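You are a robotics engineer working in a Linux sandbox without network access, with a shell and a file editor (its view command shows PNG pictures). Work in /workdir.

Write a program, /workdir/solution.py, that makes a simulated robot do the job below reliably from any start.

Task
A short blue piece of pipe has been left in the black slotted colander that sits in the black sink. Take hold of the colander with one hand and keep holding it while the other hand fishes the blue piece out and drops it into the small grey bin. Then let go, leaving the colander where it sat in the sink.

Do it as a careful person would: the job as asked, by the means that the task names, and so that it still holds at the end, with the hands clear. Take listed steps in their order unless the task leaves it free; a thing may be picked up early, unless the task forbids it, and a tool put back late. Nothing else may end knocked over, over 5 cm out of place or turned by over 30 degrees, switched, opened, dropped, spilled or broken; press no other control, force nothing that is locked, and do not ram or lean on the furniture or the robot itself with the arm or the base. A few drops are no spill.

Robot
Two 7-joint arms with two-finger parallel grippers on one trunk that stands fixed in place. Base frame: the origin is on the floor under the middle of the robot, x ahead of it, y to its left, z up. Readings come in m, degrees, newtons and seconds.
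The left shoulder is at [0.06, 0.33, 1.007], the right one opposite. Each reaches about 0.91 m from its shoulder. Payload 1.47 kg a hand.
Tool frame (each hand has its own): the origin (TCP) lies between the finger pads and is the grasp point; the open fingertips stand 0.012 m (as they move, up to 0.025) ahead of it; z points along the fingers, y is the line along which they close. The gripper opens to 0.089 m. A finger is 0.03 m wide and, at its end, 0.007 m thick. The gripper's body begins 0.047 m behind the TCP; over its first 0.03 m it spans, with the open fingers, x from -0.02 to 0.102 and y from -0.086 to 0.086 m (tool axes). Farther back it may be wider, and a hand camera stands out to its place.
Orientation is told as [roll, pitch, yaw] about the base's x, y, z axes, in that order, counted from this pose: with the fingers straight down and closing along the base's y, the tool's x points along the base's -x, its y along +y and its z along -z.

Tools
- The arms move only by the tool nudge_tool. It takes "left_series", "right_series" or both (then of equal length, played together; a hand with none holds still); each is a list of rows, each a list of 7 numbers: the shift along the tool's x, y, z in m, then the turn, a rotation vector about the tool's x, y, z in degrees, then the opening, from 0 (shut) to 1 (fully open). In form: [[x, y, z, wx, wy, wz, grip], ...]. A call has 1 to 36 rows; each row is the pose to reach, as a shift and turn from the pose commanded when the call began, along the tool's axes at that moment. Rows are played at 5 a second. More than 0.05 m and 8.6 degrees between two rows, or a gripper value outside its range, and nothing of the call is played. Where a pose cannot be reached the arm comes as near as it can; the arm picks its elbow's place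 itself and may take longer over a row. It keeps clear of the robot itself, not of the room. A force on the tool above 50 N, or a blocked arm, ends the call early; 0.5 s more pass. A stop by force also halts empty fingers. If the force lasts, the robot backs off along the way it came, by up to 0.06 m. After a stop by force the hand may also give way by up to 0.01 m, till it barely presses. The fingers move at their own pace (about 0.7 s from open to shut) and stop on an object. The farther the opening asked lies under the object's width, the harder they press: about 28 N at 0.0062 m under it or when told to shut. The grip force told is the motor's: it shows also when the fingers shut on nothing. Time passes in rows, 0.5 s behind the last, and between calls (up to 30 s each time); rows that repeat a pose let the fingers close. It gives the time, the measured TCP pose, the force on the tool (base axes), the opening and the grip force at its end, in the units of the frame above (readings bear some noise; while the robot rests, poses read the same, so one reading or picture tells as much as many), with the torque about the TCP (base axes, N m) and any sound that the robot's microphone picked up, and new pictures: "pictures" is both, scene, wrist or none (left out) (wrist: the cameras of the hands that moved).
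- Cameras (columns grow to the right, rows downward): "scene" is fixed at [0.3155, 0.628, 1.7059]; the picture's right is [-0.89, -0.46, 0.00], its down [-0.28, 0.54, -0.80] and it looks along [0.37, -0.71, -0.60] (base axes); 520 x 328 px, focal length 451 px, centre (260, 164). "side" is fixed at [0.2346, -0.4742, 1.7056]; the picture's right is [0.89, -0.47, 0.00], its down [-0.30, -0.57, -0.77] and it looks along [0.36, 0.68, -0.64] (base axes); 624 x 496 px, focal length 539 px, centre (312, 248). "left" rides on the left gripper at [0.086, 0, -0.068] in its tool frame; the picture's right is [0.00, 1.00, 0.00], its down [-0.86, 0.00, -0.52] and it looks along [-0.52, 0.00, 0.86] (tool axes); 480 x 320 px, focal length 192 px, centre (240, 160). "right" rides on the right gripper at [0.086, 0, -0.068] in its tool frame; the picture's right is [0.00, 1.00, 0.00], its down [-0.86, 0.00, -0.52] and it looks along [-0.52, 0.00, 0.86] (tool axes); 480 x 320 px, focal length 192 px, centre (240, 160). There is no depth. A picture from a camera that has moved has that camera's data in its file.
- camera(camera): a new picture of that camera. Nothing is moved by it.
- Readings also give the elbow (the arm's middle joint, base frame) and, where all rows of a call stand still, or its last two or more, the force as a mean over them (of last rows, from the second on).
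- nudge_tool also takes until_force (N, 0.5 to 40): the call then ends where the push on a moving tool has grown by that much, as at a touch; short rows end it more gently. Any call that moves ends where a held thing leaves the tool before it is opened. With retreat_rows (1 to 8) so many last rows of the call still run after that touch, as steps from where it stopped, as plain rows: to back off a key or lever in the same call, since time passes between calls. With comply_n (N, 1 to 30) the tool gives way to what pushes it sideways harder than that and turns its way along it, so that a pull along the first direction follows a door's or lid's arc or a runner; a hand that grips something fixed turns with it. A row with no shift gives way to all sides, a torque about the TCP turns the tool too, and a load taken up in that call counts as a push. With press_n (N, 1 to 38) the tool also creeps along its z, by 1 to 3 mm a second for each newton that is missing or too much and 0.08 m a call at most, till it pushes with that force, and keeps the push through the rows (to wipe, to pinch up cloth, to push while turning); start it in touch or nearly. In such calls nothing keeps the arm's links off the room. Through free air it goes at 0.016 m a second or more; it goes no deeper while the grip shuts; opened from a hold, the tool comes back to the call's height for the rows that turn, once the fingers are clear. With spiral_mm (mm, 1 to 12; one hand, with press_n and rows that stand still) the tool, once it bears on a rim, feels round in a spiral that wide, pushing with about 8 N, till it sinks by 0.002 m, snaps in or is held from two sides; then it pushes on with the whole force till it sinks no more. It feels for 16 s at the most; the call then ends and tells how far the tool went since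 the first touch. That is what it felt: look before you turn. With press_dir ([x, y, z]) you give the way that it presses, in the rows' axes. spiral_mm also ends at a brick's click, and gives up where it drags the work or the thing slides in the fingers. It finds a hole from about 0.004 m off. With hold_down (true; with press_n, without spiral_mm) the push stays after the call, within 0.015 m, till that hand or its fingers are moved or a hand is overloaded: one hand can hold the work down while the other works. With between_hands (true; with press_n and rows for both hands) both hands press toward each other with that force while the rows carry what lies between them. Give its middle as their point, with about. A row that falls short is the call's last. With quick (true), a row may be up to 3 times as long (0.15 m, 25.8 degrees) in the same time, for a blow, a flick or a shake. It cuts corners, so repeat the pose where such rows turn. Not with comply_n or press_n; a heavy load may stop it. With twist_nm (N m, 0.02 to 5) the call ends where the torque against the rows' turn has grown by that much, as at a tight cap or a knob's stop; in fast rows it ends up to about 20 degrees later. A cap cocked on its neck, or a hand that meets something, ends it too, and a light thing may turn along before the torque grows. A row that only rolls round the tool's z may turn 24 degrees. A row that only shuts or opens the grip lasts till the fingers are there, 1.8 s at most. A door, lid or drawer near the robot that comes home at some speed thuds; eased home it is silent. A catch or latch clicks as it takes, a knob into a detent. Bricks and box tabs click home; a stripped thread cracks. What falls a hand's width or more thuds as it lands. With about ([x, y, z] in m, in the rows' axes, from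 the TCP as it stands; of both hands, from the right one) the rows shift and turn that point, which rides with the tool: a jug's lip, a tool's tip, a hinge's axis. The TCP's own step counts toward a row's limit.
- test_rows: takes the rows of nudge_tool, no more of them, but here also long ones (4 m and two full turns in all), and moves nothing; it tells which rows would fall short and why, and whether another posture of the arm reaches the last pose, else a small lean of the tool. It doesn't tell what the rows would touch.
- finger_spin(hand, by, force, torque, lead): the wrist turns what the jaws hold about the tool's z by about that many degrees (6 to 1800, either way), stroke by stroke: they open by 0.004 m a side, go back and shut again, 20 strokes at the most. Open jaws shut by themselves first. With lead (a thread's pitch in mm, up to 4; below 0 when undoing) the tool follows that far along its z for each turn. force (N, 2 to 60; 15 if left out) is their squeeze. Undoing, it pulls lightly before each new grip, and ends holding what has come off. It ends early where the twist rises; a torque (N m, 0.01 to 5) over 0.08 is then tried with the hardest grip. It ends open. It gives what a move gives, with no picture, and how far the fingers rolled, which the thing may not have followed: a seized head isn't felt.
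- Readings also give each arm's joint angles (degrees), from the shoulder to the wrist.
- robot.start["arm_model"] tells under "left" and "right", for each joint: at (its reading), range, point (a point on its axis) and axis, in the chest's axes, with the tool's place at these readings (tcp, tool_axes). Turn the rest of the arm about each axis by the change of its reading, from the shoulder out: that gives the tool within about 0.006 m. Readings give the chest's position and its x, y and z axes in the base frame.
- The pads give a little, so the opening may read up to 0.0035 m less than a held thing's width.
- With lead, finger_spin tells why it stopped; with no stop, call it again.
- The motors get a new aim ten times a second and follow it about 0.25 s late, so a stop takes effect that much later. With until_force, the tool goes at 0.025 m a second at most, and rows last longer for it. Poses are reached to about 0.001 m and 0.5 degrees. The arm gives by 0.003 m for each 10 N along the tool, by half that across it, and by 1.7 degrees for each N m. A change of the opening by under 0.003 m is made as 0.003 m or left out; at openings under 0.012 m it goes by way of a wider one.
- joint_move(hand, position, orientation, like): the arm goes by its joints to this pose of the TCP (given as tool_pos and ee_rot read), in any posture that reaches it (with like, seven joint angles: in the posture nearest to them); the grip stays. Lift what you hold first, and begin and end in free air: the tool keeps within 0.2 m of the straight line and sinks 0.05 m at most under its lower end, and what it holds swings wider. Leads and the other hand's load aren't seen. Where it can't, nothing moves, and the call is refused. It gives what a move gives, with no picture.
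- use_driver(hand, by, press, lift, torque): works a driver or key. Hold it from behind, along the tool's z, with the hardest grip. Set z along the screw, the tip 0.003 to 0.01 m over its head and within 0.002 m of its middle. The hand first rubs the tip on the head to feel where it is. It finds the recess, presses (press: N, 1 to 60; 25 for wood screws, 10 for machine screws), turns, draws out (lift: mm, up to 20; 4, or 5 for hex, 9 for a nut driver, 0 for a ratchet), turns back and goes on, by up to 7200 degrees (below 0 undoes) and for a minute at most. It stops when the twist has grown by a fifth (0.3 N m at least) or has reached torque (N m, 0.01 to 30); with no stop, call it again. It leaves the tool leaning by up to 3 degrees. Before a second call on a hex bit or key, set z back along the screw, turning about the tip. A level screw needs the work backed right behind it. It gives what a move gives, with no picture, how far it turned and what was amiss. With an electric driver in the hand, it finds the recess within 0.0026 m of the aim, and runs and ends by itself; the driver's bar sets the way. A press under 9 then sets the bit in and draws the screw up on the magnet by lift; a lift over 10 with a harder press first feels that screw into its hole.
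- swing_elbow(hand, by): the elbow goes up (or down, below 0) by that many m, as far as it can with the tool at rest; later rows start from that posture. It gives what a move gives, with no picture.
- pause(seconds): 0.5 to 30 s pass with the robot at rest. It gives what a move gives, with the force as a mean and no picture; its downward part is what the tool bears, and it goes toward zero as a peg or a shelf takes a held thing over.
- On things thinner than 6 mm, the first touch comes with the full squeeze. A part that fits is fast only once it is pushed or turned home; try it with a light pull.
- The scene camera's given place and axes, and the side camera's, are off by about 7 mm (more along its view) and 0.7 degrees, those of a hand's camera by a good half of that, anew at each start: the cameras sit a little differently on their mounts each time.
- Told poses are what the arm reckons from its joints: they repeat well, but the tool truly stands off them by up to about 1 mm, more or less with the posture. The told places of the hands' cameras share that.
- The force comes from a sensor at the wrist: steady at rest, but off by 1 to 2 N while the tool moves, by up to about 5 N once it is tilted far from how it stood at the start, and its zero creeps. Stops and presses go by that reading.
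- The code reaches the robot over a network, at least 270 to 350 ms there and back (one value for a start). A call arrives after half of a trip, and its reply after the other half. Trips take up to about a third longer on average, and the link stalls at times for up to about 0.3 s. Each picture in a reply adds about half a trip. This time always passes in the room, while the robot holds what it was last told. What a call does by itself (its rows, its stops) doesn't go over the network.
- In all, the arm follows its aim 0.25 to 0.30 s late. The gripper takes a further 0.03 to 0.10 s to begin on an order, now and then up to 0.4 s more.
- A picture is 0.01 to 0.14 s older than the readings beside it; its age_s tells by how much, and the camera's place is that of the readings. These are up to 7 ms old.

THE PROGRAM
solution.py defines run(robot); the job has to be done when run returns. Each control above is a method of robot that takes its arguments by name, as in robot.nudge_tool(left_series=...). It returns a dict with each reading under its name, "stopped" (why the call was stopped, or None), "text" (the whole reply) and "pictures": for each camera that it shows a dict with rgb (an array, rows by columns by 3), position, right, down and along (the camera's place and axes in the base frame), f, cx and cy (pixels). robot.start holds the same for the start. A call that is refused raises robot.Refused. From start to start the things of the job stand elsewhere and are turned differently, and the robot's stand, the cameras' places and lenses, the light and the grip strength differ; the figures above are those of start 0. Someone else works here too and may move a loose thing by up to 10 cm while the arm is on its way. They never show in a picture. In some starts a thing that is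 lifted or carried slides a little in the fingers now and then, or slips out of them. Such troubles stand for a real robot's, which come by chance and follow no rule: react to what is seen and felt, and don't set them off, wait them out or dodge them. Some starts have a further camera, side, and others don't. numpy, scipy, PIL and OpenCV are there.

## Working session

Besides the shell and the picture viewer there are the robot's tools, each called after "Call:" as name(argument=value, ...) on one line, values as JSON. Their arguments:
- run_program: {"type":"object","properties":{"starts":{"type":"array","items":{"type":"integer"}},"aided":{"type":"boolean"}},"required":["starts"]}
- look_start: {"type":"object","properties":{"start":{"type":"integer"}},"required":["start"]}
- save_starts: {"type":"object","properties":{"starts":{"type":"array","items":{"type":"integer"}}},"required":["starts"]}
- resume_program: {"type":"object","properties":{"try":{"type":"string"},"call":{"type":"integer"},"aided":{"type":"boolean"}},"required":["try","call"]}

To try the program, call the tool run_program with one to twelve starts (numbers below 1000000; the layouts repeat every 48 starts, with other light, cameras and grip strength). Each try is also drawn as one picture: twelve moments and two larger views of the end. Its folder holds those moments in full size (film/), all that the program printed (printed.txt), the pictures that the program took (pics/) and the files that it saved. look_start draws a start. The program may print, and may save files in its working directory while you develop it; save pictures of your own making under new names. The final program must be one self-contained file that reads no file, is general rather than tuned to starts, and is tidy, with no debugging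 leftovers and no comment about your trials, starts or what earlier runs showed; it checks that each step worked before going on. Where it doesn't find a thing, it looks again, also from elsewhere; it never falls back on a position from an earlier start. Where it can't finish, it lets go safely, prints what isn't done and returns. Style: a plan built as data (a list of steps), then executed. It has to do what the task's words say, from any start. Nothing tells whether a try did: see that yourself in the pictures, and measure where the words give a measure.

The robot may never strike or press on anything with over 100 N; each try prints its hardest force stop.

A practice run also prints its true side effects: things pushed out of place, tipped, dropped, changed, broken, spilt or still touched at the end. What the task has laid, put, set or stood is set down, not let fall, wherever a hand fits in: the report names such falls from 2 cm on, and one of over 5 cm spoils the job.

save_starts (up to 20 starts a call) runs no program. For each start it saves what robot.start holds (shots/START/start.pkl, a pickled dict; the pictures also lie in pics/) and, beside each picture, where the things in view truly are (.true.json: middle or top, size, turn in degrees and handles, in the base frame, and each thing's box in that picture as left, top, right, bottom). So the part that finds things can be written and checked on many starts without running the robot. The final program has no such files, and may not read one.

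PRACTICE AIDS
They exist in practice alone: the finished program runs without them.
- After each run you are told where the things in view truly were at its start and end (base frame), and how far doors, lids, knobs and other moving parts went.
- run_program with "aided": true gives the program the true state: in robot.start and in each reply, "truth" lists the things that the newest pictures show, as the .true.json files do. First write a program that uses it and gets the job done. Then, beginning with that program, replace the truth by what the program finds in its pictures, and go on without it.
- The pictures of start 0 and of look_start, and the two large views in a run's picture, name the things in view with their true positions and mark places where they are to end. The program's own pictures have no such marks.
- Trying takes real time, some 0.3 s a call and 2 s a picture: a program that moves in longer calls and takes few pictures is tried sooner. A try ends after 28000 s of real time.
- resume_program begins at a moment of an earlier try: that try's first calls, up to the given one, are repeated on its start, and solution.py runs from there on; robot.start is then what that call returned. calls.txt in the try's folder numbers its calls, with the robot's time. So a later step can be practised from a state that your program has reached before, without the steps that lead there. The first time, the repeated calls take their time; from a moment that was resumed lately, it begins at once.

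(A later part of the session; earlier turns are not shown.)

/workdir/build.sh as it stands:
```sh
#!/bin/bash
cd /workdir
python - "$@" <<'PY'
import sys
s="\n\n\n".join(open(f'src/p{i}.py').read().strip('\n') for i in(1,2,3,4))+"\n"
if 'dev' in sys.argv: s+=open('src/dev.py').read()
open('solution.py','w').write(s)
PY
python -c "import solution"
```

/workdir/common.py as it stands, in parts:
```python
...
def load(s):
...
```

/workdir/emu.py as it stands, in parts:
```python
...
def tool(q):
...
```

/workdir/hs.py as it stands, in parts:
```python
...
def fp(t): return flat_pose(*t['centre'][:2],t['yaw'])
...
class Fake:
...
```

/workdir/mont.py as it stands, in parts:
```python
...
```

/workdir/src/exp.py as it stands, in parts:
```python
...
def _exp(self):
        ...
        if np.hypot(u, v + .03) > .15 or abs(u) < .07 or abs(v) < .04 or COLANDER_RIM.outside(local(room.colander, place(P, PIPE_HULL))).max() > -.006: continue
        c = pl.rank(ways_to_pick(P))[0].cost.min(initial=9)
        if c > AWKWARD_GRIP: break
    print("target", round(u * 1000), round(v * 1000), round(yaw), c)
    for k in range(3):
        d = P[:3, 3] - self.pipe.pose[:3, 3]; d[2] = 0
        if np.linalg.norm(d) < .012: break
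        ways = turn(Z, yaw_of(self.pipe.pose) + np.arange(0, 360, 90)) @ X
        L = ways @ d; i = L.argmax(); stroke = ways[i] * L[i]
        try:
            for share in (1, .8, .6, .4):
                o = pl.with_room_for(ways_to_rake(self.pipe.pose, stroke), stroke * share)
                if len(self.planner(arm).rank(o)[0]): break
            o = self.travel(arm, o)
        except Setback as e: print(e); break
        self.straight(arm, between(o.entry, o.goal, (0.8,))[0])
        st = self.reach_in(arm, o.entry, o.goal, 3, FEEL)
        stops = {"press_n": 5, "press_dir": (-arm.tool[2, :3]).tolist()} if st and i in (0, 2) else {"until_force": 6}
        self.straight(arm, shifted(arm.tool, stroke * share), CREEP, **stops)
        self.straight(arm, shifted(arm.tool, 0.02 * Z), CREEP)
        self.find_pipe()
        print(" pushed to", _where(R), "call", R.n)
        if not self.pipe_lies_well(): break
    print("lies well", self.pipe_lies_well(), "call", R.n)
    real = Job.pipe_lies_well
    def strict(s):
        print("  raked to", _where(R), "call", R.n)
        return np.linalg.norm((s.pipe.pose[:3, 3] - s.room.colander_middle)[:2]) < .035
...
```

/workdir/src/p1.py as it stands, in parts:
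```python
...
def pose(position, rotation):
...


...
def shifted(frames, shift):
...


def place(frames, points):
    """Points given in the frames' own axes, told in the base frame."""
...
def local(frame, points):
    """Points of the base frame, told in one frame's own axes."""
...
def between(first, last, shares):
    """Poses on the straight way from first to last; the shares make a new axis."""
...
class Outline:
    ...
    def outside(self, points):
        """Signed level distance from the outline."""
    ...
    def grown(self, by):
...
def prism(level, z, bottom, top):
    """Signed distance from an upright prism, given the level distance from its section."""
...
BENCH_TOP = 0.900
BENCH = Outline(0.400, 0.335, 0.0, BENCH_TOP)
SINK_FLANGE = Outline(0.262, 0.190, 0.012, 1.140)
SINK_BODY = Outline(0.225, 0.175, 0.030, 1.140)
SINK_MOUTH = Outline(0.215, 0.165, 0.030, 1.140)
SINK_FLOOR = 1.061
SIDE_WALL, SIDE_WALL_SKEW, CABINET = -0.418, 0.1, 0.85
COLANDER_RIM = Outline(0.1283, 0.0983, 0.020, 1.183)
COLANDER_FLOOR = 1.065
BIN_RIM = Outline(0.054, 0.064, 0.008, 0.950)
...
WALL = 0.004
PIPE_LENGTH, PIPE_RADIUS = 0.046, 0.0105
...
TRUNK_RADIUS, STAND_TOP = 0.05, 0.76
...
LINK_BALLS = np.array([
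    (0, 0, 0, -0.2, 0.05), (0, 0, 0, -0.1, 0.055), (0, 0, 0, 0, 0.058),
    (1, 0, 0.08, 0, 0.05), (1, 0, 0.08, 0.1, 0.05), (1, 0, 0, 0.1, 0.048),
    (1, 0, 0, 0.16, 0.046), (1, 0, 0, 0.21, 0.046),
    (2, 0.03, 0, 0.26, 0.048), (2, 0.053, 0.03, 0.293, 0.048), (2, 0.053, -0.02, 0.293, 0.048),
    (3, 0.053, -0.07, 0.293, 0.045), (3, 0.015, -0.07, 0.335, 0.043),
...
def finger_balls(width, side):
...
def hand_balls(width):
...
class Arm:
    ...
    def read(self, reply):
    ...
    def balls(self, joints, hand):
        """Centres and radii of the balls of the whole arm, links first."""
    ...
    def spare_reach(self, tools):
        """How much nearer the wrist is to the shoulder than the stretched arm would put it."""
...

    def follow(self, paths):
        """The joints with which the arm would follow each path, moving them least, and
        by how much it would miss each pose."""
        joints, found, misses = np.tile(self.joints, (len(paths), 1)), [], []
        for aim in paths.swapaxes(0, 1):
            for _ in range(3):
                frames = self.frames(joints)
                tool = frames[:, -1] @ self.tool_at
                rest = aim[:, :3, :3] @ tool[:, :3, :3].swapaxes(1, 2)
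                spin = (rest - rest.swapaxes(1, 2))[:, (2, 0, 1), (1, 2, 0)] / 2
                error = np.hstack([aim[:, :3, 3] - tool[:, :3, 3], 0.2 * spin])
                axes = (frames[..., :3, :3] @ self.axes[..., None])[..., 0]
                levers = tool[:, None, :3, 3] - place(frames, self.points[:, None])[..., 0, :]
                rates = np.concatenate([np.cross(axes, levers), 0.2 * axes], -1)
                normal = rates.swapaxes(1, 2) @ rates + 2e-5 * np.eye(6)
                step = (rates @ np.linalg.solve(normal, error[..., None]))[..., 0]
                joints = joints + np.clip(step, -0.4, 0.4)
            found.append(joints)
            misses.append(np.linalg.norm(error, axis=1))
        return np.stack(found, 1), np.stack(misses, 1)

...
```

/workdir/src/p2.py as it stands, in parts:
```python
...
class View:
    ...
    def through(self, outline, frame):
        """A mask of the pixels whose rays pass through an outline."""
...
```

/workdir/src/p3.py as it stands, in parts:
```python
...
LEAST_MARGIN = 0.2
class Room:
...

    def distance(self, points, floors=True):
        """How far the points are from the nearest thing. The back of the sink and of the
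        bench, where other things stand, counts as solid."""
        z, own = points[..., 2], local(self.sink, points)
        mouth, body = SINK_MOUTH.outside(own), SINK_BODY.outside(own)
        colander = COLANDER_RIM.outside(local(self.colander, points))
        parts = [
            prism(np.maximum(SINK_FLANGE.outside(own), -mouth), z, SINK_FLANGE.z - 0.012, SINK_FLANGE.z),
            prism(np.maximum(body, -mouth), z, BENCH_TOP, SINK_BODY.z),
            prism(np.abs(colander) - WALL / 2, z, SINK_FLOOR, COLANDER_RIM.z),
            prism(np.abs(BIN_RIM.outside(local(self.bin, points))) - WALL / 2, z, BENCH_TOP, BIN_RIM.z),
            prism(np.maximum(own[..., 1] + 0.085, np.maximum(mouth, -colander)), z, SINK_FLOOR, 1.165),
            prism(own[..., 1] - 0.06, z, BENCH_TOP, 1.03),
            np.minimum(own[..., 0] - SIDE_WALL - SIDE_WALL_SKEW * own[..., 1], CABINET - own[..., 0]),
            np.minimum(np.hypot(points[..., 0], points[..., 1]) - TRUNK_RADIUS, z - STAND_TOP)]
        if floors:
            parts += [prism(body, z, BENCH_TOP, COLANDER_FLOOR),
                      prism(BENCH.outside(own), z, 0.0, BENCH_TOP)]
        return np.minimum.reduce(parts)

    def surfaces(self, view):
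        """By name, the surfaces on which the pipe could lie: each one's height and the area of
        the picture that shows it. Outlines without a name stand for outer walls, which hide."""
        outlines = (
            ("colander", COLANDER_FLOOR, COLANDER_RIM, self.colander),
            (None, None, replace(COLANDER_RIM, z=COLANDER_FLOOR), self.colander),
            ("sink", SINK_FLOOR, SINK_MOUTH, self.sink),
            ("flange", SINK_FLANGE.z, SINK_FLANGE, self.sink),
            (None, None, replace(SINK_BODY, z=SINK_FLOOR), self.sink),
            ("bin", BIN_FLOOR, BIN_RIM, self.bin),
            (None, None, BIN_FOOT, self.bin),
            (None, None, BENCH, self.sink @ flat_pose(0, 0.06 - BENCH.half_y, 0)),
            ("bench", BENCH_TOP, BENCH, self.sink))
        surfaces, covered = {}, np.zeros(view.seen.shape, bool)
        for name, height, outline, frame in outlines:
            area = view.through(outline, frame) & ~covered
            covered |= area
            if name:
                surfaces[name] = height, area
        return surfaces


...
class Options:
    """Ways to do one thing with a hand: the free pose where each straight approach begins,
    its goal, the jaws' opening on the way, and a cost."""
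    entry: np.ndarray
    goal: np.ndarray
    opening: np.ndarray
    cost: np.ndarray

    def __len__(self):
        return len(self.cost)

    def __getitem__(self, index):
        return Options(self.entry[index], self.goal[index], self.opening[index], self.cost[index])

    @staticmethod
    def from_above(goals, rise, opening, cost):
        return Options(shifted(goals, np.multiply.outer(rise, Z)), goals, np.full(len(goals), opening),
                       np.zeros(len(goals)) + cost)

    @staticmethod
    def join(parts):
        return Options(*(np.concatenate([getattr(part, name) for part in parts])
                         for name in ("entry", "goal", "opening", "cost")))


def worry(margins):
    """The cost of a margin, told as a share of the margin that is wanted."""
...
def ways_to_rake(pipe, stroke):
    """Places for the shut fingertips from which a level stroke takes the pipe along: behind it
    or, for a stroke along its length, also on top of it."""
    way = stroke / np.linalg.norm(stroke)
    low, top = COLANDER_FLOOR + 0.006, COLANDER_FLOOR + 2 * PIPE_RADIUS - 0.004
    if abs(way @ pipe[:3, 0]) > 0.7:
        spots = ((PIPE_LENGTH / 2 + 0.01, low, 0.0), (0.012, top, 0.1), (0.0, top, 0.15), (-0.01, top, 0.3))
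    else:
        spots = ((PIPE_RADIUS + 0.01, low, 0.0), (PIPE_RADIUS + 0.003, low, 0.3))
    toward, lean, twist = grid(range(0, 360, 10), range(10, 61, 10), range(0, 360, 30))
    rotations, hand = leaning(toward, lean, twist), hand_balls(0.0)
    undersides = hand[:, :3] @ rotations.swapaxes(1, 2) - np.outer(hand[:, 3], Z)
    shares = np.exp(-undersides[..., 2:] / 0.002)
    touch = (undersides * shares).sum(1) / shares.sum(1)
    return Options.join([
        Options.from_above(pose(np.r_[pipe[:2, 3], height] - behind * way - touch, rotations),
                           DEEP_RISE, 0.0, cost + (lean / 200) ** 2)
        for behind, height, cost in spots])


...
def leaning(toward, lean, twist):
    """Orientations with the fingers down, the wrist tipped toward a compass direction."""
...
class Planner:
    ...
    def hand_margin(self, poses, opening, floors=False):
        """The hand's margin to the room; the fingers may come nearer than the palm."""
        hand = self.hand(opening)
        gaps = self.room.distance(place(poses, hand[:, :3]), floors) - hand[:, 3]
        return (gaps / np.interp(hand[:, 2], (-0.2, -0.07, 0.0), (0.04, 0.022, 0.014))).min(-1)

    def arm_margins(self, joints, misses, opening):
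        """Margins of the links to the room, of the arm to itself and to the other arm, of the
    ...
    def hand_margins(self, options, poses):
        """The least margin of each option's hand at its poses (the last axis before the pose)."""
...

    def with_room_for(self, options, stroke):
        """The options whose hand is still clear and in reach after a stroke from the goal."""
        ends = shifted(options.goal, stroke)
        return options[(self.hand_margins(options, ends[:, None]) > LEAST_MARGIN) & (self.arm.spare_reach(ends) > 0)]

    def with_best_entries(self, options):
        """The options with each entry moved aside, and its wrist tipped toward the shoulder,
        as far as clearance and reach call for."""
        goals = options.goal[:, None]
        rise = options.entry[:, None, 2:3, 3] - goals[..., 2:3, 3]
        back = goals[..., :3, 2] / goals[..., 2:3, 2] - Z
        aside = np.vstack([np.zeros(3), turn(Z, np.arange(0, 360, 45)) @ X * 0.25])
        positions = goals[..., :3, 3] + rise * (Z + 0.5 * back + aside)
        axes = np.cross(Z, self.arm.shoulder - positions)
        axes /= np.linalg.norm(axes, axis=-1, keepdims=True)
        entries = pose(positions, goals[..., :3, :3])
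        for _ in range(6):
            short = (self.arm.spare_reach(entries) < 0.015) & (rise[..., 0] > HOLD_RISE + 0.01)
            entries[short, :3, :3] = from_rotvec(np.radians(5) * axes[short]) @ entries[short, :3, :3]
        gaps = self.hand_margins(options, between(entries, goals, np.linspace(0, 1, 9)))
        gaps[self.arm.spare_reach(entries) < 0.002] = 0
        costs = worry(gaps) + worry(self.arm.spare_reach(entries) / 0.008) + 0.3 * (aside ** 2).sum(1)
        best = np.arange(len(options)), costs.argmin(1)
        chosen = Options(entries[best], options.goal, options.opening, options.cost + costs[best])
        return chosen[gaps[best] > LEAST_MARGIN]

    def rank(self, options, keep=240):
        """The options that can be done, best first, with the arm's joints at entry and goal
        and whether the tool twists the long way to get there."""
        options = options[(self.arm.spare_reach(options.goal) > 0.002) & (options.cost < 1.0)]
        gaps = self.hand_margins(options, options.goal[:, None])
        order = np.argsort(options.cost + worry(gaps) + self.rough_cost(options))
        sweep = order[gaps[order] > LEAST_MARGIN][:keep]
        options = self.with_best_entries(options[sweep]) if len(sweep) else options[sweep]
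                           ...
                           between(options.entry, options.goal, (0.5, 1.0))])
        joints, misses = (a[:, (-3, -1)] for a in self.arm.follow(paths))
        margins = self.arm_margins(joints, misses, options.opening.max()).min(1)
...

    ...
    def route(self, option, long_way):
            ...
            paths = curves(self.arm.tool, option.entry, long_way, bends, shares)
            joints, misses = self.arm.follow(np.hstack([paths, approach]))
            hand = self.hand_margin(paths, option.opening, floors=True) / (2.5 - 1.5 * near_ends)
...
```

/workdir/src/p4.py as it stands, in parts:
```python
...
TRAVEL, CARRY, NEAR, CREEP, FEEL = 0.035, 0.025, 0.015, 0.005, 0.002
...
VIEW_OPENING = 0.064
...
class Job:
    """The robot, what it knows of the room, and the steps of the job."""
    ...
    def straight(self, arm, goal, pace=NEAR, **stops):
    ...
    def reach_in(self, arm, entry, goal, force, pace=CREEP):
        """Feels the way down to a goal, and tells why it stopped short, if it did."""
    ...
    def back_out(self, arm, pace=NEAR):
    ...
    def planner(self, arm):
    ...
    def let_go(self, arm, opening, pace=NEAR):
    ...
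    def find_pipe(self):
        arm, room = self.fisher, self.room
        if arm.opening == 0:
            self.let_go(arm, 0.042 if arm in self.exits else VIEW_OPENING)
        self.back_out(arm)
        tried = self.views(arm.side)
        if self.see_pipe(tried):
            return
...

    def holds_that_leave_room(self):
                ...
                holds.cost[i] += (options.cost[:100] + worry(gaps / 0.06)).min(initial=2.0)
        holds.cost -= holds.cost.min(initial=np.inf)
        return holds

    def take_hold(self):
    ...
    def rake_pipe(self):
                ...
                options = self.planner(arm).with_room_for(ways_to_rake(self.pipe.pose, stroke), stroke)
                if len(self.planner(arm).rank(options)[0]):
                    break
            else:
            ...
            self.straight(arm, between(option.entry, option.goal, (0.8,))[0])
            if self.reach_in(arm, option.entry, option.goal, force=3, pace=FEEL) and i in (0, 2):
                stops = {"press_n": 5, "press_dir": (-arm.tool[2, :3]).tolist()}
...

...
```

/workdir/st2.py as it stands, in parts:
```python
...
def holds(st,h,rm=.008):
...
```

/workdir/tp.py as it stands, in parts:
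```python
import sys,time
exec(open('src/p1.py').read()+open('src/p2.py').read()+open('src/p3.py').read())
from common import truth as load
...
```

```bash
cd /workdir && python - <<'E'
s=open('src/p1.py').read()
s=s.replace('''    def follow(self, paths):
        """The joints with which the arm would follow each path, moving them least, and
        by how much it would miss each pose."""
        joints, found, misses = np.tile(self.joints, (len(paths), 1)), [], []
''','''    def follow(self, paths, joints):
        """The joints with which the arm would follow each path from the given ones, moving
        them least, and by how much it would miss each pose."""
        joints, found, misses = np.broadcast_to(joints, (len(paths), 7)), [], []
''')
open('src/p1.py','w').write(s)

s=open('src/p3.py').read()
s=s.replace("self.arm.follow(paths))","self.arm.follow(paths, self.arm.joints))")
s=s.replace("self.arm.follow(np.hstack([paths, approach]))","self.arm.follow(np.hstack([paths, approach]), self.arm.joints)")
old=s[s.index("    def distance("):s.index("    def surfaces(")]
new='''    def distance(self, points, floors=True):
        """How far the points are from the nearest thing; floors tells for which of them the floors
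        count. The back of the sink and of the bench, where other things stand, is taken as solid."""
        z, own = points[..., 2], local(self.sink, points)
        mouth, body = SINK_MOUTH.outside(own), SINK_BODY.outside(own)
        colander = COLANDER_RIM.outside(local(self.colander, points))
        floor = np.minimum(prism(body, z, BENCH_TOP, COLANDER_FLOOR), prism(BENCH.outside(own), z, 0.0, BENCH_TOP))
        return np.minimum.reduce([
            np.where(floors, floor, np.inf),
            prism(np.maximum(SINK_FLANGE.outside(own), -mouth), z, SINK_FLANGE.z - 0.012, SINK_FLANGE.z),
            prism(np.maximum(body, -mouth), z, BENCH_TOP, SINK_BODY.z),
            prism(np.abs(colander) - WALL / 2, z, SINK_FLOOR, COLANDER_RIM.z),
            prism(np.abs(BIN_RIM.outside(local(self.bin, points))) - WALL / 2, z, BENCH_TOP, BIN_RIM.z),
            prism(np.maximum(own[..., 1] + 0.085, np.maximum(mouth, -colander)), z, SINK_FLOOR, 1.165),
            prism(own[..., 1] - 0.06, z, BENCH_TOP, 1.03),
            np.minimum(own[..., 0] - SIDE_WALL - SIDE_WALL_SKEW * own[..., 1], CABINET - own[..., 0]),
            np.minimum(np.hypot(points[..., 0], points[..., 1]) - TRUNK_RADIUS, z - STAND_TOP)])

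'''
s=s.replace(old,new)
s=s.replace('''                surfaces[name] = height, area
''','''                floor = replace(outline.grown(0.02), z=height + PIPE_RADIUS)
                surfaces[name] = height, area & view.through(floor, frame)
''')
s=s.replace('''        """The hand's margin to the room; the fingers may come nearer than the palm."""
        hand = self.hand(opening)
        gaps = self.room.distance(place(poses, hand[:, :3]), floors) - hand[:, 3]
''','''        """The hand's margin to the room. The fingers may come nearer than the palm, and may
        touch a floor unless floors is set."""
        hand = self.hand(opening)
        gaps = self.room.distance(place(poses, hand[:, :3]), floors | (hand[:, 2] < -0.06)) - hand[:, 3]
''')
s=s.replace('''    rotations, hand = leaning(toward, lean, twist), hand_balls(0.0)
    undersides = hand[:, :3] @ rotations.swapaxes(1, 2) - np.outer(hand[:, 3], Z)
''','''    rotations, fingers = leaning(toward, lean, twist), np.vstack([finger_balls(0.0, -1), finger_balls(0.0, 1)])
    undersides = fingers[:, :3] @ rotations.swapaxes(1, 2) - np.outer(fingers[:, 3], Z)
''')
old=s[s.index("    def with_room_for("):s.index("    def with_best_entries(")]
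new='''    def with_room_for(self, options, stroke):
        """The options whose hand and arm are still clear and in reach after a stroke from the goal."""
        ends = shifted(options.goal, stroke)
        options, joints, _ = self.rank(options[(self.hand_margins(options, ends[:, None]) > LEAST_MARGIN)
                                               & (self.arm.spare_reach(ends) > 0.002)])
        if not len(options):
            return options
        strokes = between(options.goal, shifted(options.goal, stroke), (0.5, 1.0))
        margins = self.arm_margins(*self.arm.follow(strokes, joints[:, 1]), 0.0).min(1)
        options.cost += worry(margins).sum(1)
        return options[margins.min(1) > LEAST_MARGIN].relative()

'''
s=s.replace(old,new)
s=s.replace('''    @staticmethod
    def from_above(''','''    def relative(self):
        """The same options, with their costs counted from the cheapest one."""
        return replace(self, cost=self.cost - self.cost.min(initial=np.inf))

    @staticmethod
    def from_above(''')
open('src/p3.py','w').write(s)

s=open('src/p4.py').read()
s=s.replace('''        holds.cost -= holds.cost.min(initial=np.inf)
        return holds
''','''        return holds.relative()
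''')
s=s.replace('''        arm, room = self.fisher, self.room
        if arm.opening == 0:
            self.let_go(arm, 0.042 if arm in self.exits else VIEW_OPENING)
        self.back_out(arm)
''','''        arm, room = self.fisher, self.room
        self.back_out(arm)
        if arm.opening == 0:
            self.let_go(arm, VIEW_OPENING)
''')
s=s.replace("                if len(self.planner(arm).rank(options)[0]):\n","                if len(options):\n")
open('src/p4.py','w').write(s)
E
grep -n "follow(" *.py | grep -v solution | head; cat tq.py | head -40
```

```text
emu2.py:18:        j,m=a.follow(P[None]); e=np.linalg.norm(a.balls(j[0,-1],PALM_BALLS)[0]-a.balls(q,PALM_BALLS)[0],axis=1).max()
tp.py:10:    j,m=arm.follow(path[None]); arm.joints=j[0,-1]; arm.tool=path[-1]
# feasibility of picks over the colander floor, with the hold chosen for the usual place
from tp import *
import os
def setup(s,shift=(0,0,0),quiet=True):
    d,th=load(s); arms={h:Arm(h,d) for h in('left','right')}
    room=Room(); room.sink=fp(th['flanged sink']); room.colander=fp(th['sink colander'])@flat_pose(*shift); room.bin=fp(th['parts bin'])
    pipe=room.colander@pose([0,-.03,1.0755],np.eye(3))
    f,h=sorted(arms.values(),key=lambda a:np.linalg.norm(a.shoulder[:2]-room.colander[:2,3]))
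    go(room,Planner(room,f,h),ways_to_see(room,room.colander[:3,3]+Z*1.07,.30,.064),'see')
    H,Hj,Hl=Planner(room,h).rank(ways_to_hold(room.colander))
    P,Pj,_=Planner(room,f).rank(ways_to_pick(pipe)); held=np.linalg.inv(P.goal[0])@pipe
    D,Dj,_=Planner(room,f,load=held).rank(ways_to_drop(room.bin_middle,SHALLOW_RISE,held,P.opening[0]))
    H=H[:60]; H.cost[:]=0
    for i in range(len(H.cost)):
        hb=h.balls(Hj[i,1],hand_balls(WALL))
        for O,J in((P,Pj),(D,Dj)):
            H.cost[i]+=(O.cost[:100]+worry(spacing(*f.balls(J[:100],hand_balls(.064)),*hb).min(1)/.06)).min()
    H.cost-=H.cost.min()
    o=go(room,Planner(room,h,f),H,'hold'); line(h,o.goal); h.width=WALL
    return room,f,h
if __name__=='__main__':
  for s in map(int,sys.argv[1:]):
    print(s); room,f,h=setup(s); rows={}
    for yaw in(0,45,90):
        ex=.023*abs(np.cos(np.radians(yaw)))+.0105*abs(np.sin(np.radians(yaw))); ey=.023*abs(np.sin(np.radians(yaw)))+.0105*abs(np.cos(np.radians(yaw)))
        for iv,v in enumerate(np.array((-1,-.8,-.4,0,.4,.8,1))*(.0955-ey)):
            t=''
            for u in np.array((-1,-.85,-.5,0,.5,.85,1))*(.1255-ex):
                o,_,_=Planner(room,f,None if os.environ.get('SOLO') else h).rank(ways_to_pick(room.colander@pose([u,v,1.0755],turn(Z,yaw))),keep=60)
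                t+=' %.1f%s'%(o.cost[0],'e' if o.opening[0]>.05 else 'a') if len(o.cost) else '  -- '
            rows[iv]=rows.get(iv,'')+t+'  |'
    for r in rows.values(): print(r)
```

```bash
cd /workdir && sed -i 's/arm.follow(path\[None\])/arm.follow(path[None],arm.joints)/' tp.py && python - <<'E'
s=open('src/exp.py').read()
s=s.replace("if len(self.planner(arm).rank(o)[0]): break","if len(o): break").replace("o = pl.with_room_for","o = self.planner(arm).with_room_for")
open('src/exp.py','w').write(s)
E
./build.sh dev && cat src/exp.py >> solution.py && python -c "import solution"
```

```text
(no output)
```

Call:
run_program(starts=[44,42,6,8,16,0], aided=true)

```text
start 44: the program ran to its end; ended at 173 s after 75 calls; force stops 0; side effects: none; picture: runs/015_start44/film.png
truly, at the start (base frame, m): sink colander middle [0.764, 0.113, 1.122], turned 135.0 degrees; pipe offcut middle [0.785, 0.134, 1.076], turned 135.0 degrees; parts bin middle [0.532, 0.006, 0.925], turned -28.0 degrees
truly, at the end (base frame, m): sink colander middle [0.764, 0.114, 1.122], turned 135.0 degrees; pipe offcut middle [0.541, 0.013, 0.915], turned 17.0 degrees; parts bin middle [0.532, 0.006, 0.925], turned -28.0 degrees; flanged sink middle [0.735, 0.17, 1.097], turned 135.0 degrees; sink bowl middle [0.732, 0.173, 0.977], turned 135.0 degrees; foam packing block middle [0.781, 0.3, 1.111]
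target 84 53 7 9.0
  stop@20 stopped in row 18 (left hand): the force on the tool changed by as muc [0.8022, 0.1074, 1.1011]
 pushed to [ 53. -28.] yaw 0 col [0.764, 0.114] call 25
  stop@29 stopped in row 12 (left hand): the force on the tool changed by as muc [0.7546, 0.166, 1.1108]
 pushed to [47. -4.] yaw 0 col [0.764, 0.114] call 39
 pushed to [47. 18.] yaw -6 col [0.764, 0.114] call 48
lies well True call 48
Done: the pipe is in the bin and the colander is where it sat.
calls 75 time 171.0

start 42: the program ran to its end; ended at 164 s after 70 calls; force stops 0; side effects: none; picture: runs/015_start42/film.png
truly, at the start (base frame, m): sink colander middle [0.62, -0.21, 1.122], turned 90.0 degrees; pipe offcut middle [0.65, -0.21, 1.076], turned 90.0 degrees; parts bin middle [0.367, 0.101, 0.925], turned -7.0 degrees; flanged sink middle [0.64, -0.15, 1.097], turned 90.0 degrees; foam packing block middle [0.765, -0.09, 1.111]
truly, at the end (base frame, m): sink colander middle [0.62, -0.21, 1.122], turned 90.0 degrees; pipe offcut middle [0.37, 0.101, 0.915], turned 29.0 degrees; parts bin middle [0.367, 0.101, 0.925], turned -7.0 degrees; flanged sink middle [0.64, -0.15, 1.097], turned 90.0 degrees; foam packing block middle [0.765, -0.09, 1.111]; sink bowl middle [0.64, -0.145, 0.977], turned 90.0 degrees; drain kit carton middle [0.7, 0.134, 0.957], turned 90.0 degrees
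target 89 11 -32 1.0899567607008762
 pushed to [ 81. -74.] yaw -39 col [0.62, -0.21] call 24
lies well False call 24
  stop@28 stopped in row 17 (right hand): the force on the tool changed by as mu [0.6905, -0.1401, 1.1146]
  raked to [ 25. -55.] yaw -40 col [0.62, -0.21] call 33
  stop@37 stopped in row 17 (right hand): the force on the tool changed by as mu [0.6824, -0.1892, 1.1137]
  raked to [-14. -24.] yaw -42 col [0.62, -0.21] call 42
Done: the pipe is in the bin and the colander is where it sat.
calls 70 time 162.3

start 6: the program ran to its end; ended at 241 s after 96 calls; force stops 0; side effects: none; picture: runs/015_start6/film.png
truly, at the start (base frame, m): sink colander middle [0.67, -0.21, 1.122], turned 90.0 degrees; pipe offcut middle [0.7, -0.21, 1.076], turned 90.0 degrees; parts bin middle [0.436, -0.213, 0.925], turned -110.0 degrees
truly, at the end (base frame, m): sink colander middle [0.67, -0.21, 1.122], turned 90.0 degrees; pipe offcut middle [0.437, -0.216, 0.915], turned -134.0 degrees; parts bin middle [0.436, -0.213, 0.925], turned -110.0 degrees; flanged sink middle [0.69, -0.15, 1.097], turned 90.0 degrees; foam packing block middle [0.815, -0.09, 1.111]; sink bowl middle [0.69, -0.145, 0.977], turned 90.0 degrees
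target -97 53 8 9.0
  stop@19 stopped in row 17 (right hand): the force on the tool changed by as mu [0.6952, -0.196, 1.111]
 pushed to [-52. -38.] yaw 2 col [0.67, -0.21] call 24
 pushed to [-42.  30.] yaw -23 col [0.67, -0.21] call 33
  stop@37 stopped in row 17 (right hand): the force on the tool changed by as mu [0.6367, -0.2362, 1.1129]
 pushed to [-96.  55.] yaw -23 col [0.67, -0.21] call 42
lies well True call 42
  stop@46 stopped in row 16 (right hand): the force on the tool changed by as mu [0.614, -0.2897, 1.1126]
  raked to [-90.  52.] yaw -22 col [0.67, -0.21] call 51
  stop@55 stopped in row 17 (right hand): the force on the tool changed by as mu [0.6147, -0.2856, 1.113]
  raked to [-39.  33.] yaw -22 col [0.67, -0.21] call 60
  stop@64 stopped in row 16 (right hand): the force on the tool changed by as mu [0.6426, -0.2439, 1.1128]
  raked to [ 3. 15.] yaw -22 col [0.67, -0.21] call 69
Done: the pipe is in the bin and the colander is where it sat.
calls 96 time 239.4

start 8: the program ran to its end; ended at 235 s after 94 calls; force stops 0; side effects: none; picture: runs/015_start8/film.png
truly, at the start (base frame, m): sink colander middle [0.62, -0.26, 1.122], turned 90.0 degrees; pipe offcut middle [0.65, -0.26, 1.076], turned 90.0 degrees; parts bin middle [0.379, 0.012, 0.925], turned -3.0 degrees; flanged sink middle [0.64, -0.2, 1.097], turned 90.0 degrees
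truly, at the end (base frame, m): sink colander middle [0.62, -0.262, 1.122], turned 90.0 degrees; pipe offcut middle [0.37, 0.009, 0.915], turned 106.0 degrees; parts bin middle [0.379, 0.012, 0.925], turned -3.0 degrees; flanged sink middle [0.64, -0.2, 1.097], turned 90.0 degrees; foam packing block middle [0.765, -0.14, 1.111]; sink bowl middle [0.64, -0.195, 0.977], turned 90.0 degrees; drain kit carton middle [0.7, 0.084, 0.957], turned 90.0 degrees
target -83 -68 -31 9.0
  stop@18 stopped in row 16 (right hand): the force on the tool changed by as mu [0.6492, -0.2461, 1.1132]
  MOVED sink colander 17mm to [ -16.    6. 1122.] yaw -4 call 19
  MOVED sink colander 17mm to [  16.   -6. 1122.] yaw 4 call 20
 pushed to [-37. -27.] yaw 0 col [0.621, -0.262] call 23
 pushed to [-82. -28.] yaw -5 col [0.62, -0.262] call 32
  stop@36 stopped in row 16 (right hand): the force on the tool changed by as mu [0.6239, -0.3517, 1.1023]
 pushed to [-86. -69.] yaw -4 col [0.62, -0.262] call 41
lies well False call 41
  stop@45 stopped in row 18 (right hand): the force on the tool changed by as mu [0.6789, -0.3423, 1.1127]
  raked to [-30. -74.] yaw -4 col [0.62, -0.262] call 50
  stop@54 stopped in row 13 (right hand): the force on the tool changed by as mu [0.6836, -0.3174, 1.1099]
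  raked to [ -5. -76.] yaw -4 col [0.62, -0.262] call 59
  stop@66 stopped in row 6 (right hand): the held thing left the tool; the comma [0.6819, -0.2749, 1.1529]
Could not lift the pipe out: the right hand was stopped on its way up: stopped in row 6 (right hand): the held thing left the tool; the commanded pose is now the measured one.
Done: the pipe is in the bin and the colander is where it sat.
calls 94 time 233.3

start 16: the program ran to its end; ended at 218 s after 85 calls; force stops 0; side effects: none; picture: runs/015_start16/film.png
truly, at the start (base frame, m): sink colander middle [0.693, 0.113, 1.122], turned 135.0 degrees; pipe offcut middle [0.714, 0.134, 1.076], turned 135.0 degrees; parts bin middle [0.501, -0.029, 0.925], turned 15.0 degrees; flanged sink middle [0.665, 0.17, 1.097], turned 135.0 degrees
truly, at the end (base frame, m): sink colander middle [0.693, 0.112, 1.122], turned 135.0 degrees; pipe offcut middle [0.512, -0.02, 0.915], turned 18.0 degrees; parts bin middle [0.501, -0.029, 0.925], turned 15.0 degrees; flanged sink middle [0.665, 0.17, 1.097], turned 135.0 degrees; sink bowl middle [0.661, 0.173, 0.977], turned 135.0 degrees; foam packing block middle [0.711, 0.3, 1.111]
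target 84 53 7 1.461492120713174
  stop@20 stopped in row 16 (left hand): the force on the tool changed by as muc [0.7247, 0.1213, 1.1133]
  MOVED sink colander 48mm to [  47.    2. 1125.] yaw 6 call 21
  MOVED sink colander 8mm to [   4.    0. 1132.] yaw 0 call 22
  MOVED sink colander 54mm to [ -31.    3. 1176.] yaw -3 call 23
  MOVED sink colander 58mm to [ -20.   -2. 1122.] yaw -3 call 24
 pushed to [-97. -29.] yaw -1 col [0.693, 0.112] call 25
 pushed to [-98. -28.] yaw -1 col [0.692, 0.112] call 35
  stop@39 stopped in row 18 (left hand): the force on the tool changed by as muc [0.773, 0.0742, 1.1136]
 pushed to [ 15. -32.] yaw -1 col [0.693, 0.112] call 49
lies well True call 49
  raked to [15. -4.] yaw 0 col [0.693, 0.112] call 58
Done: the pipe is in the bin and the colander is where it sat.
calls 85 time 215.8

start 0: the program ran to its end; ended at 181 s after 76 calls; force stops 0; side effects: none; picture: runs/015_start0/film.png
truly, at the start (base frame, m): sink colander middle [0.693, 0.113, 1.122], turned 135.0 degrees; pipe offcut middle [0.714, 0.134, 1.076], turned 135.0 degrees; parts bin middle [0.495, -0.041, 0.925], turned -58.0 degrees; flanged sink middle [0.665, 0.17, 1.097], turned 135.0 degrees
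truly, at the end (base frame, m): sink colander middle [0.694, 0.11, 1.122], turned 136.0 degrees; pipe offcut middle [0.504, -0.05, 0.915], turned 15.0 degrees; parts bin middle [0.495, -0.041, 0.925], turned -58.0 degrees; flanged sink middle [0.665, 0.17, 1.097], turned 135.0 degrees; sink bowl middle [0.661, 0.173, 0.977], turned 135.0 degrees; foam packing block middle [0.711, 0.3, 1.111]
target 84 53 7 1.428894013187431
 pushed to [ 68. -41.] yaw -27 col [0.694, 0.11] call 24
  stop@28 stopped in row 16 (left hand): the force on the tool changed by as muc [0.6855, 0.1911, 1.104]
 pushed to [94.  3.] yaw -26 col [0.694, 0.11] call 33
  stop@38 stopped in row 12 (left hand): the force on the tool changed by as muc [0.6368, 0.182, 1.1081]
  MOVED sink colander 6mm to [ 1.000e+00 -0.000e+00  1.128e+03] yaw 0 call 40
  MOVED sink colander 7mm to [  -4.   -2. 1122.] yaw -1 call 41
 pushed to [100.   1.] yaw -31 col [0.694, 0.11] call 48
lies well True call 48
Done: the pipe is in the bin and the colander is where it sat.
calls 76 time 179.4
```

```bash
cd /workdir && sed -n '/^17 /,/^ *25 /p' runs/015_start16/trace.txt | cut -c1-190; sed -n '/^16 /,/^ *23 /p' runs/015_start8/trace.txt | cut -c1-190; cat > t10.py <<'E'
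from hs import *
for f,calls in (('015_start16',(19,20,21,22,23,24)),('015_start8',(18,19,20)),('015_start0',(38,39,40,41))):
    L=pickle.load(open(f'runs/{f}/log.pkl','rb')); R=Fake(); R.start=L[0][2]; job=Job(R); th=load(int(f.split('start')[1])%48)[1]
    room=job.room; room.sink=fp(th['flanged sink']); room.bin=fp(th['parts bin'])
    for i in calls:
        T={t['name']:t for t in L[i][2]['truth']}
        room.colander=fp(T['sink colander'])
        n,k,r=L[i]; a=job.arms['left' if 'left_series' in k else 'right']; a.read(r)
        c,rad=a.balls(a.joints,hand_balls(a.width)); d=(room.distance(c,True)-rad); d[0]=1; o=np.argsort(d)[:3]; nl=len(LINK_BALLS); H=hand_balls(a.width)
        oth='right' if a.side=='left' else 'left'
        print(f,i,[(('link',int(j)) if j<nl else H[j-nl].round(3).tolist(),round(float(d[j])*1000,1)) for j in o], 'F',r[a.side+'_ft_force'],'holder F',r[oth+'_ft_force'],r[oth+'_gripper_width'],'tip',(local(room.colander,place(a.tool,[[0,0,.025]]))*1000).round()[0],'pipe',(local(room.colander,np.array(T['pipe offcut']['centre']))*1000).round() if 'pipe offcut' in T else None, {x:k[x] for x in k if 'series' not in x})
    print((room.colander[:3,:3].T@a.tool[:3,:3]).round(2))
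E
python t10.py
```

```text
17 t=36.1 left rows 15 pos [0.6855, 0.1178, 1.259] J [ 40.  18. -32.  63.  17.  66.  61.] w 0.0000 gf 22 F [-0.3, -0.2, 0.8] 
18 t=40.0 left rows 15 pos [0.724, 0.1002, 1.2593] J [ 45.  28. -42.  54.  22.  64. 151.] w 0.0000 gf 22 F [-0.2, 0.1, 1.3] 
19 t=43.0 left rows 11 pos [0.7245, 0.1159, 1.1374] J [ 41.  34. -40.  56.  22.  72. 149.] w 0.0000 gf 22 F [0.1, -0.2, 0.5] 
20 t=47.1 left rows 17 pos [0.7247, 0.1213, 1.1133] J [ 39.  37. -39.  54.  23.  74. 148.] w 0.0000 gf 22 F [-0.2, -0.2, 2.1] stopped in row 16 (left hand): the force on the tool changed by 
21 t=51.8 left rows 19 pos [0.667, 0.1572, 1.1146] J [ 50.  20. -42.  78.  13.  67. 149.] w 0.0000 gf 22 F [26.8, -30.7, 6.8] 
22 t=54.0 left rows 7 pos [0.6659, 0.1593, 1.1257] J [ 49.  22. -42.  74.  13.  71. 149.] w 0.0000 gf 22 F [25.5, -29.9, -3.3] 
23 t=57.4 left rows 13 pos [0.7205, 0.1192, 1.2609] J [ 46.  22. -40.  64.  20.  56. 150.] w 0.0000 gf 22 F [4.2, -6.0, -6.8] 
24 t=60.1 left rows 2 pos [0.7204, 0.1191, 1.2613] J [ 46.  22. -40.  64.  20.  56. 150.] w 0.0640 gf 0 F [-0.5, -0.1, 1.2] 
   25 see pipe [0.78  0.063 1.076] 130 [0.77, 'colander'] err [-1.7 -0.6] yaw -3.6
16 t=37.4 right rows 18 pos [0.6471, -0.2593, 1.2572] J [ 30.  17. -40.  58.  26.  88.  66.] w 0.0000 gf 22 F [0.1, -0.5, 0.8] 
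17 t=40.6 right rows 11 pos [0.6481, -0.2474, 1.137] J [ 28.  25. -37.  62.  26.  92.  66.] w 0.0000 gf 22 F [0.0, -0.2, 0.4] 
18 t=44.7 right rows 17 pos [0.6492, -0.2461, 1.1132] J [ 27.  28. -36.  61.  26.  94.  66.] w 0.0000 gf 22 F [0.3, -0.4, 1.6] stopped in row 16 (right hand): the force on the tool changed b
19 t=49.4 right rows 19 pos [0.6496, -0.3017, 1.1165] J [ 24.  27. -37.  62.  22.  94.  60.] w 0.0000 gf 22 F [-9.9, 33.0, 6.2] 
20 t=51.7 right rows 7 pos [0.6493, -0.3289, 1.1321] J [ 16.  31. -36.  53.  28. 101.  59.] w 0.0000 gf 22 F [0.1, 0.5, 0.2] 
21 t=55.1 right rows 12 pos [0.6467, -0.2591, 1.2567] J [ 27.  16. -35.  59.  23.  87.  66.] w 0.0000 gf 22 F [0.1, 0.0, 0.3] 
22 t=56.9 right rows 2 pos [0.6467, -0.2595, 1.2572] J [ 27.  16. -35.  59.  23.  87.  66.] w 0.0640 gf 0 F [0.1, -0.2, 0.5] 
   23 see pipe [ 0.649 -0.298  1.076] 91 [0.84, 'colander'] err [0.7 0.6] yaw 0.8
015_start16 19 [([0.089, 0.0, -0.078, 0.019], 17.3), ([0.0, 0.051, -0.048, 0.009], 23.6), ([0.0, 0.032, -0.07, 0.023], 37.4)] F [0.1, -0.2, 0.5] holder F [-0.2, 0.2, 0.0] 0.0038 tip [ -28.  -31. 1115.] pipe [   1.  -30. 1076.] {}
015_start16 20 [([0.089, 0.0, -0.078, 0.019], 16.1), ([0.0, 0.051, -0.048, 0.009], 17.6), ([0.012, -0.004, 0.021, 0.004], 21.8)] F [-0.2, -0.2, 2.1] holder F [0.2, 0.9, 0.1] 0.0038 tip [ -23.  -34. 1090.] pipe [   1.  -31. 1076.] {'until_force': 3}
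015_start16 21 [([0.089, 0.0, -0.078, 0.019], -1.0), ([0.012, -0.004, 0.021, 0.004], 22.9), ([0.012, 0.004, 0.021, 0.004], 24.2)] F [26.8, -30.7, 6.8] holder F [-25.5, 29.4, 0.0] 0.0038 tip [  -6.  -20. 1091.] pipe [  17.  -25. 1078.] {'press_n': 5, 'press_dir': [0.3023698907504445, -0.17370520223945868, 0.9372294019515783]}
015_start16 22 [([0.089, 0.0, -0.078, 0.019], 1.3), ([0.0, 0.051, -0.048, 0.009], 28.4), ([0.012, -0.004, 0.021, 0.004], 33.7)] F [25.5, -29.9, -3.3] holder F [-25.0, 30.1, 0.1] 0.0045 tip [  -6.  -22. 1102.] pipe [  19.  -25. 1087.] {}
015_start16 23 [([0.089, 0.0, -0.078, 0.019], 72.2), ([0.012, 0.004, 0.021, 0.004], 79.8), ([0.012, -0.004, 0.021, 0.004], 83.7)] F [4.2, -6.0, -6.8] holder F [-4.6, 6.2, 3.8] 0.0109 tip [ -51.  -33. 1243.] pipe [ -80.  -22. 1097.] {}
015_start16 24 [([0.089, 0.0, -0.078, 0.019], 63.6), ([0.012, 0.036, 0.016, 0.004], 71.3), ([0.01, 0.036, 0.002, 0.004], 82.3)] F [-0.5, -0.1, 1.2] holder F [0.0, -0.2, 2.8] 0.0038 tip [ -29.  -32. 1243.] pipe [ -97.  -29. 1076.] {}
[[ 0.77  0.19 -0.6 ]
 [-0.01 -0.95 -0.32]
 [-0.63  0.25 -0.73]]
015_start8 18 [([0.0, -0.051, -0.048, 0.009], 12.2), ([0.0, -0.032, -0.07, 0.023], 17.0), ([0.089, 0.0, -0.078, 0.019], 20.3)] F [0.3, -0.4, 1.6] holder F [0.5, 0.8, -0.8] 0.004 tip [  19.  -30. 1089.] pipe [   0.  -30. 1076.] {'until_force': 3}
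015_start8 19 [([0.089, 0.0, -0.078, 0.019], -2.6), ([0.0, -0.051, -0.048, 0.009], 7.0), ([0.0, -0.032, -0.07, 0.023], 11.7)] F [-9.9, 33.0, 6.2] holder F [16.3, -25.4, 1.5] 0.0048 tip [ -19.  -38. 1092.] pipe [ -31.  -28. 1076.] {'press_n': 5, 'press_dir': [0.14953534344370956, 0.09476809940062361, 0.9842043428054794]}
015_start8 20 [([0.0, -0.051, -0.048, 0.009], 13.1), ([0.0, 0.032, -0.07, 0.023], 16.1), ([0.089, 0.0, -0.078, 0.019], 16.8)] F [0.1, 0.5, 0.2] holder F [0.3, 1.6, -0.5] 0.004 tip [ -64.  -29. 1107.] pipe [ -37.  -28. 1076.] {}
[[-0.93 -0.34  0.17]
 [-0.35  0.94 -0.03]
 [-0.15 -0.09 -0.98]]
015_start0 38 [([0.012, 0.004, 0.021, 0.004], 17.1), ([-0.012, -0.004, 0.021, 0.004], 17.4), ([0.012, -0.004, 0.021, 0.004], 17.6)] F [-0.5, 0.5, 1.2] holder F [0.5, 0.0, 0.4] 0.004 tip [  94.  -14. 1083.] pipe [  94.    3. 1076.] {'until_force': 3}
015_start0 39 [([0.012, 0.004, 0.021, 0.004], 6.7), ([0.012, -0.004, 0.021, 0.004], 7.0), ([0.0, 0.032, -0.07, 0.023], 8.0)] F [3.6, -0.4, 3.9] holder F [-2.7, 1.2, 0.6] 0.004 tip [ 105.    9. 1085.] pipe [ 101.   19. 1076.] {'until_force': 6}
015_start0 40 [([0.012, 0.004, 0.021, 0.004], 8.0), ([0.012, -0.004, 0.021, 0.004], 8.3), ([0.01, 0.004, 0.006, 0.004], 9.8)] F [0.9, -1.4, -3.7] holder F [-1.2, 2.4, 0.3] 0.0044 tip [ 104.    9. 1102.] pipe [  90.   -7. 1085.] {}
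015_start0 41 [([0.012, -0.004, 0.021, 0.004], 54.8), ([0.012, 0.004, 0.021, 0.004], 55.5), ([0.01, -0.004, 0.006, 0.004], 62.0)] F [1.1, -1.7, 0.4] holder F [0.6, 0.3, 1.8] 0.004 tip [  74.  -14. 1225.] pipe [ 101.    0. 1076.] {}
[[ 0.94  0.16 -0.29]
 [ 0.06 -0.94 -0.32]
 [-0.32  0.29 -0.9 ]]
```

View /workdir/runs/015_start16/film.png

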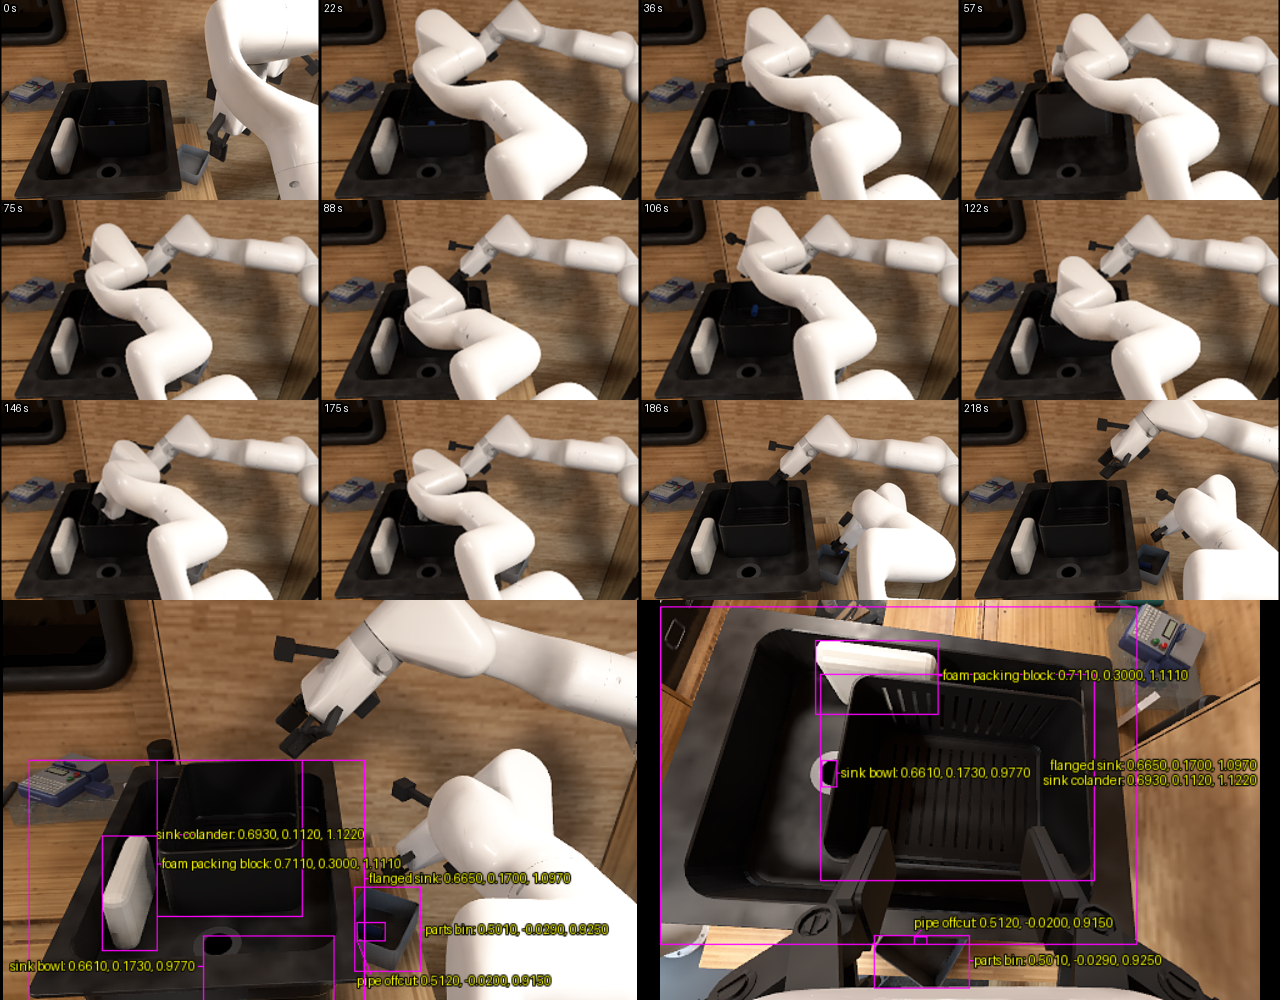

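```bash
cd /workdir && python - <<'E'
s=open('src/p3.py').read()
old=s[s.index("    def with_room_for("):s.index("    def with_best_entries(")]
new='''    def with_room_for(self, options, stroke):
        """The options whose hand and arm stay clear and in reach all through a stroke from the goal."""
        for shift in np.outer((1.0, 0.0, 0.5, 0.25, 0.75), stroke):
            poses = shifted(options.goal, shift)
            options = options[(self.hand_margins(options, poses[:, None]) > LEAST_MARGIN)
                              & (self.arm.spare_reach(poses) > 0.002)]
        options, joints, _ = self.rank(options)
        if not len(options):
            return options
        strokes = between(options.goal, shifted(options.goal, stroke), (0.25, 0.5, 0.75, 1.0))
        margins = np.c_[self.arm_margins(*self.arm.follow(strokes, joints[:, 1]), 0.0).min(1),
                        self.hand_margins(options, strokes)]
        options.cost += worry(margins).sum(1)
        return options[margins.min(1) > LEAST_MARGIN].relative()

'''
s=s.replace(old,new)
open('src/p3.py','w').write(s)
s=open('src/p4.py').read()
old=s[s.index("            if self.reach_in(arm, option.entry, option.goal, force=3"):s.index("            self.straight(arm, shifted(arm.tool, 0.02 * Z), CREEP)")]
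new='''            on_top = self.reach_in(arm, option.entry, option.goal, force=3, pace=FEEL) and i in (0, 2)
            press = {"press_n": 5, "press_dir": (-arm.tool[2, :3]).tolist()} if on_top else {}
            self.straight(arm, shifted(arm.tool, stroke), CREEP, until_force=10 if on_top else 6, **press)
'''
s=s.replace(old,new)
open('src/p4.py','w').write(s)
s=open('src/exp.py').read()
s=s.replace('{"press_n": 5, "press_dir"','{"until_force": 10, "press_n": 5, "press_dir"').replace("stroke = ways[i] * L[i]","stroke = ways[i] * L[i]").replace("abs(u) < .07 or abs(v) < .04:","abs(u) < .07 or abs(v) < .045:")
open('src/exp.py','w').write(s)
E
./build.sh dev && cat src/exp.py >> solution.py && python -c "import solution"
```

```text
(no output)
```

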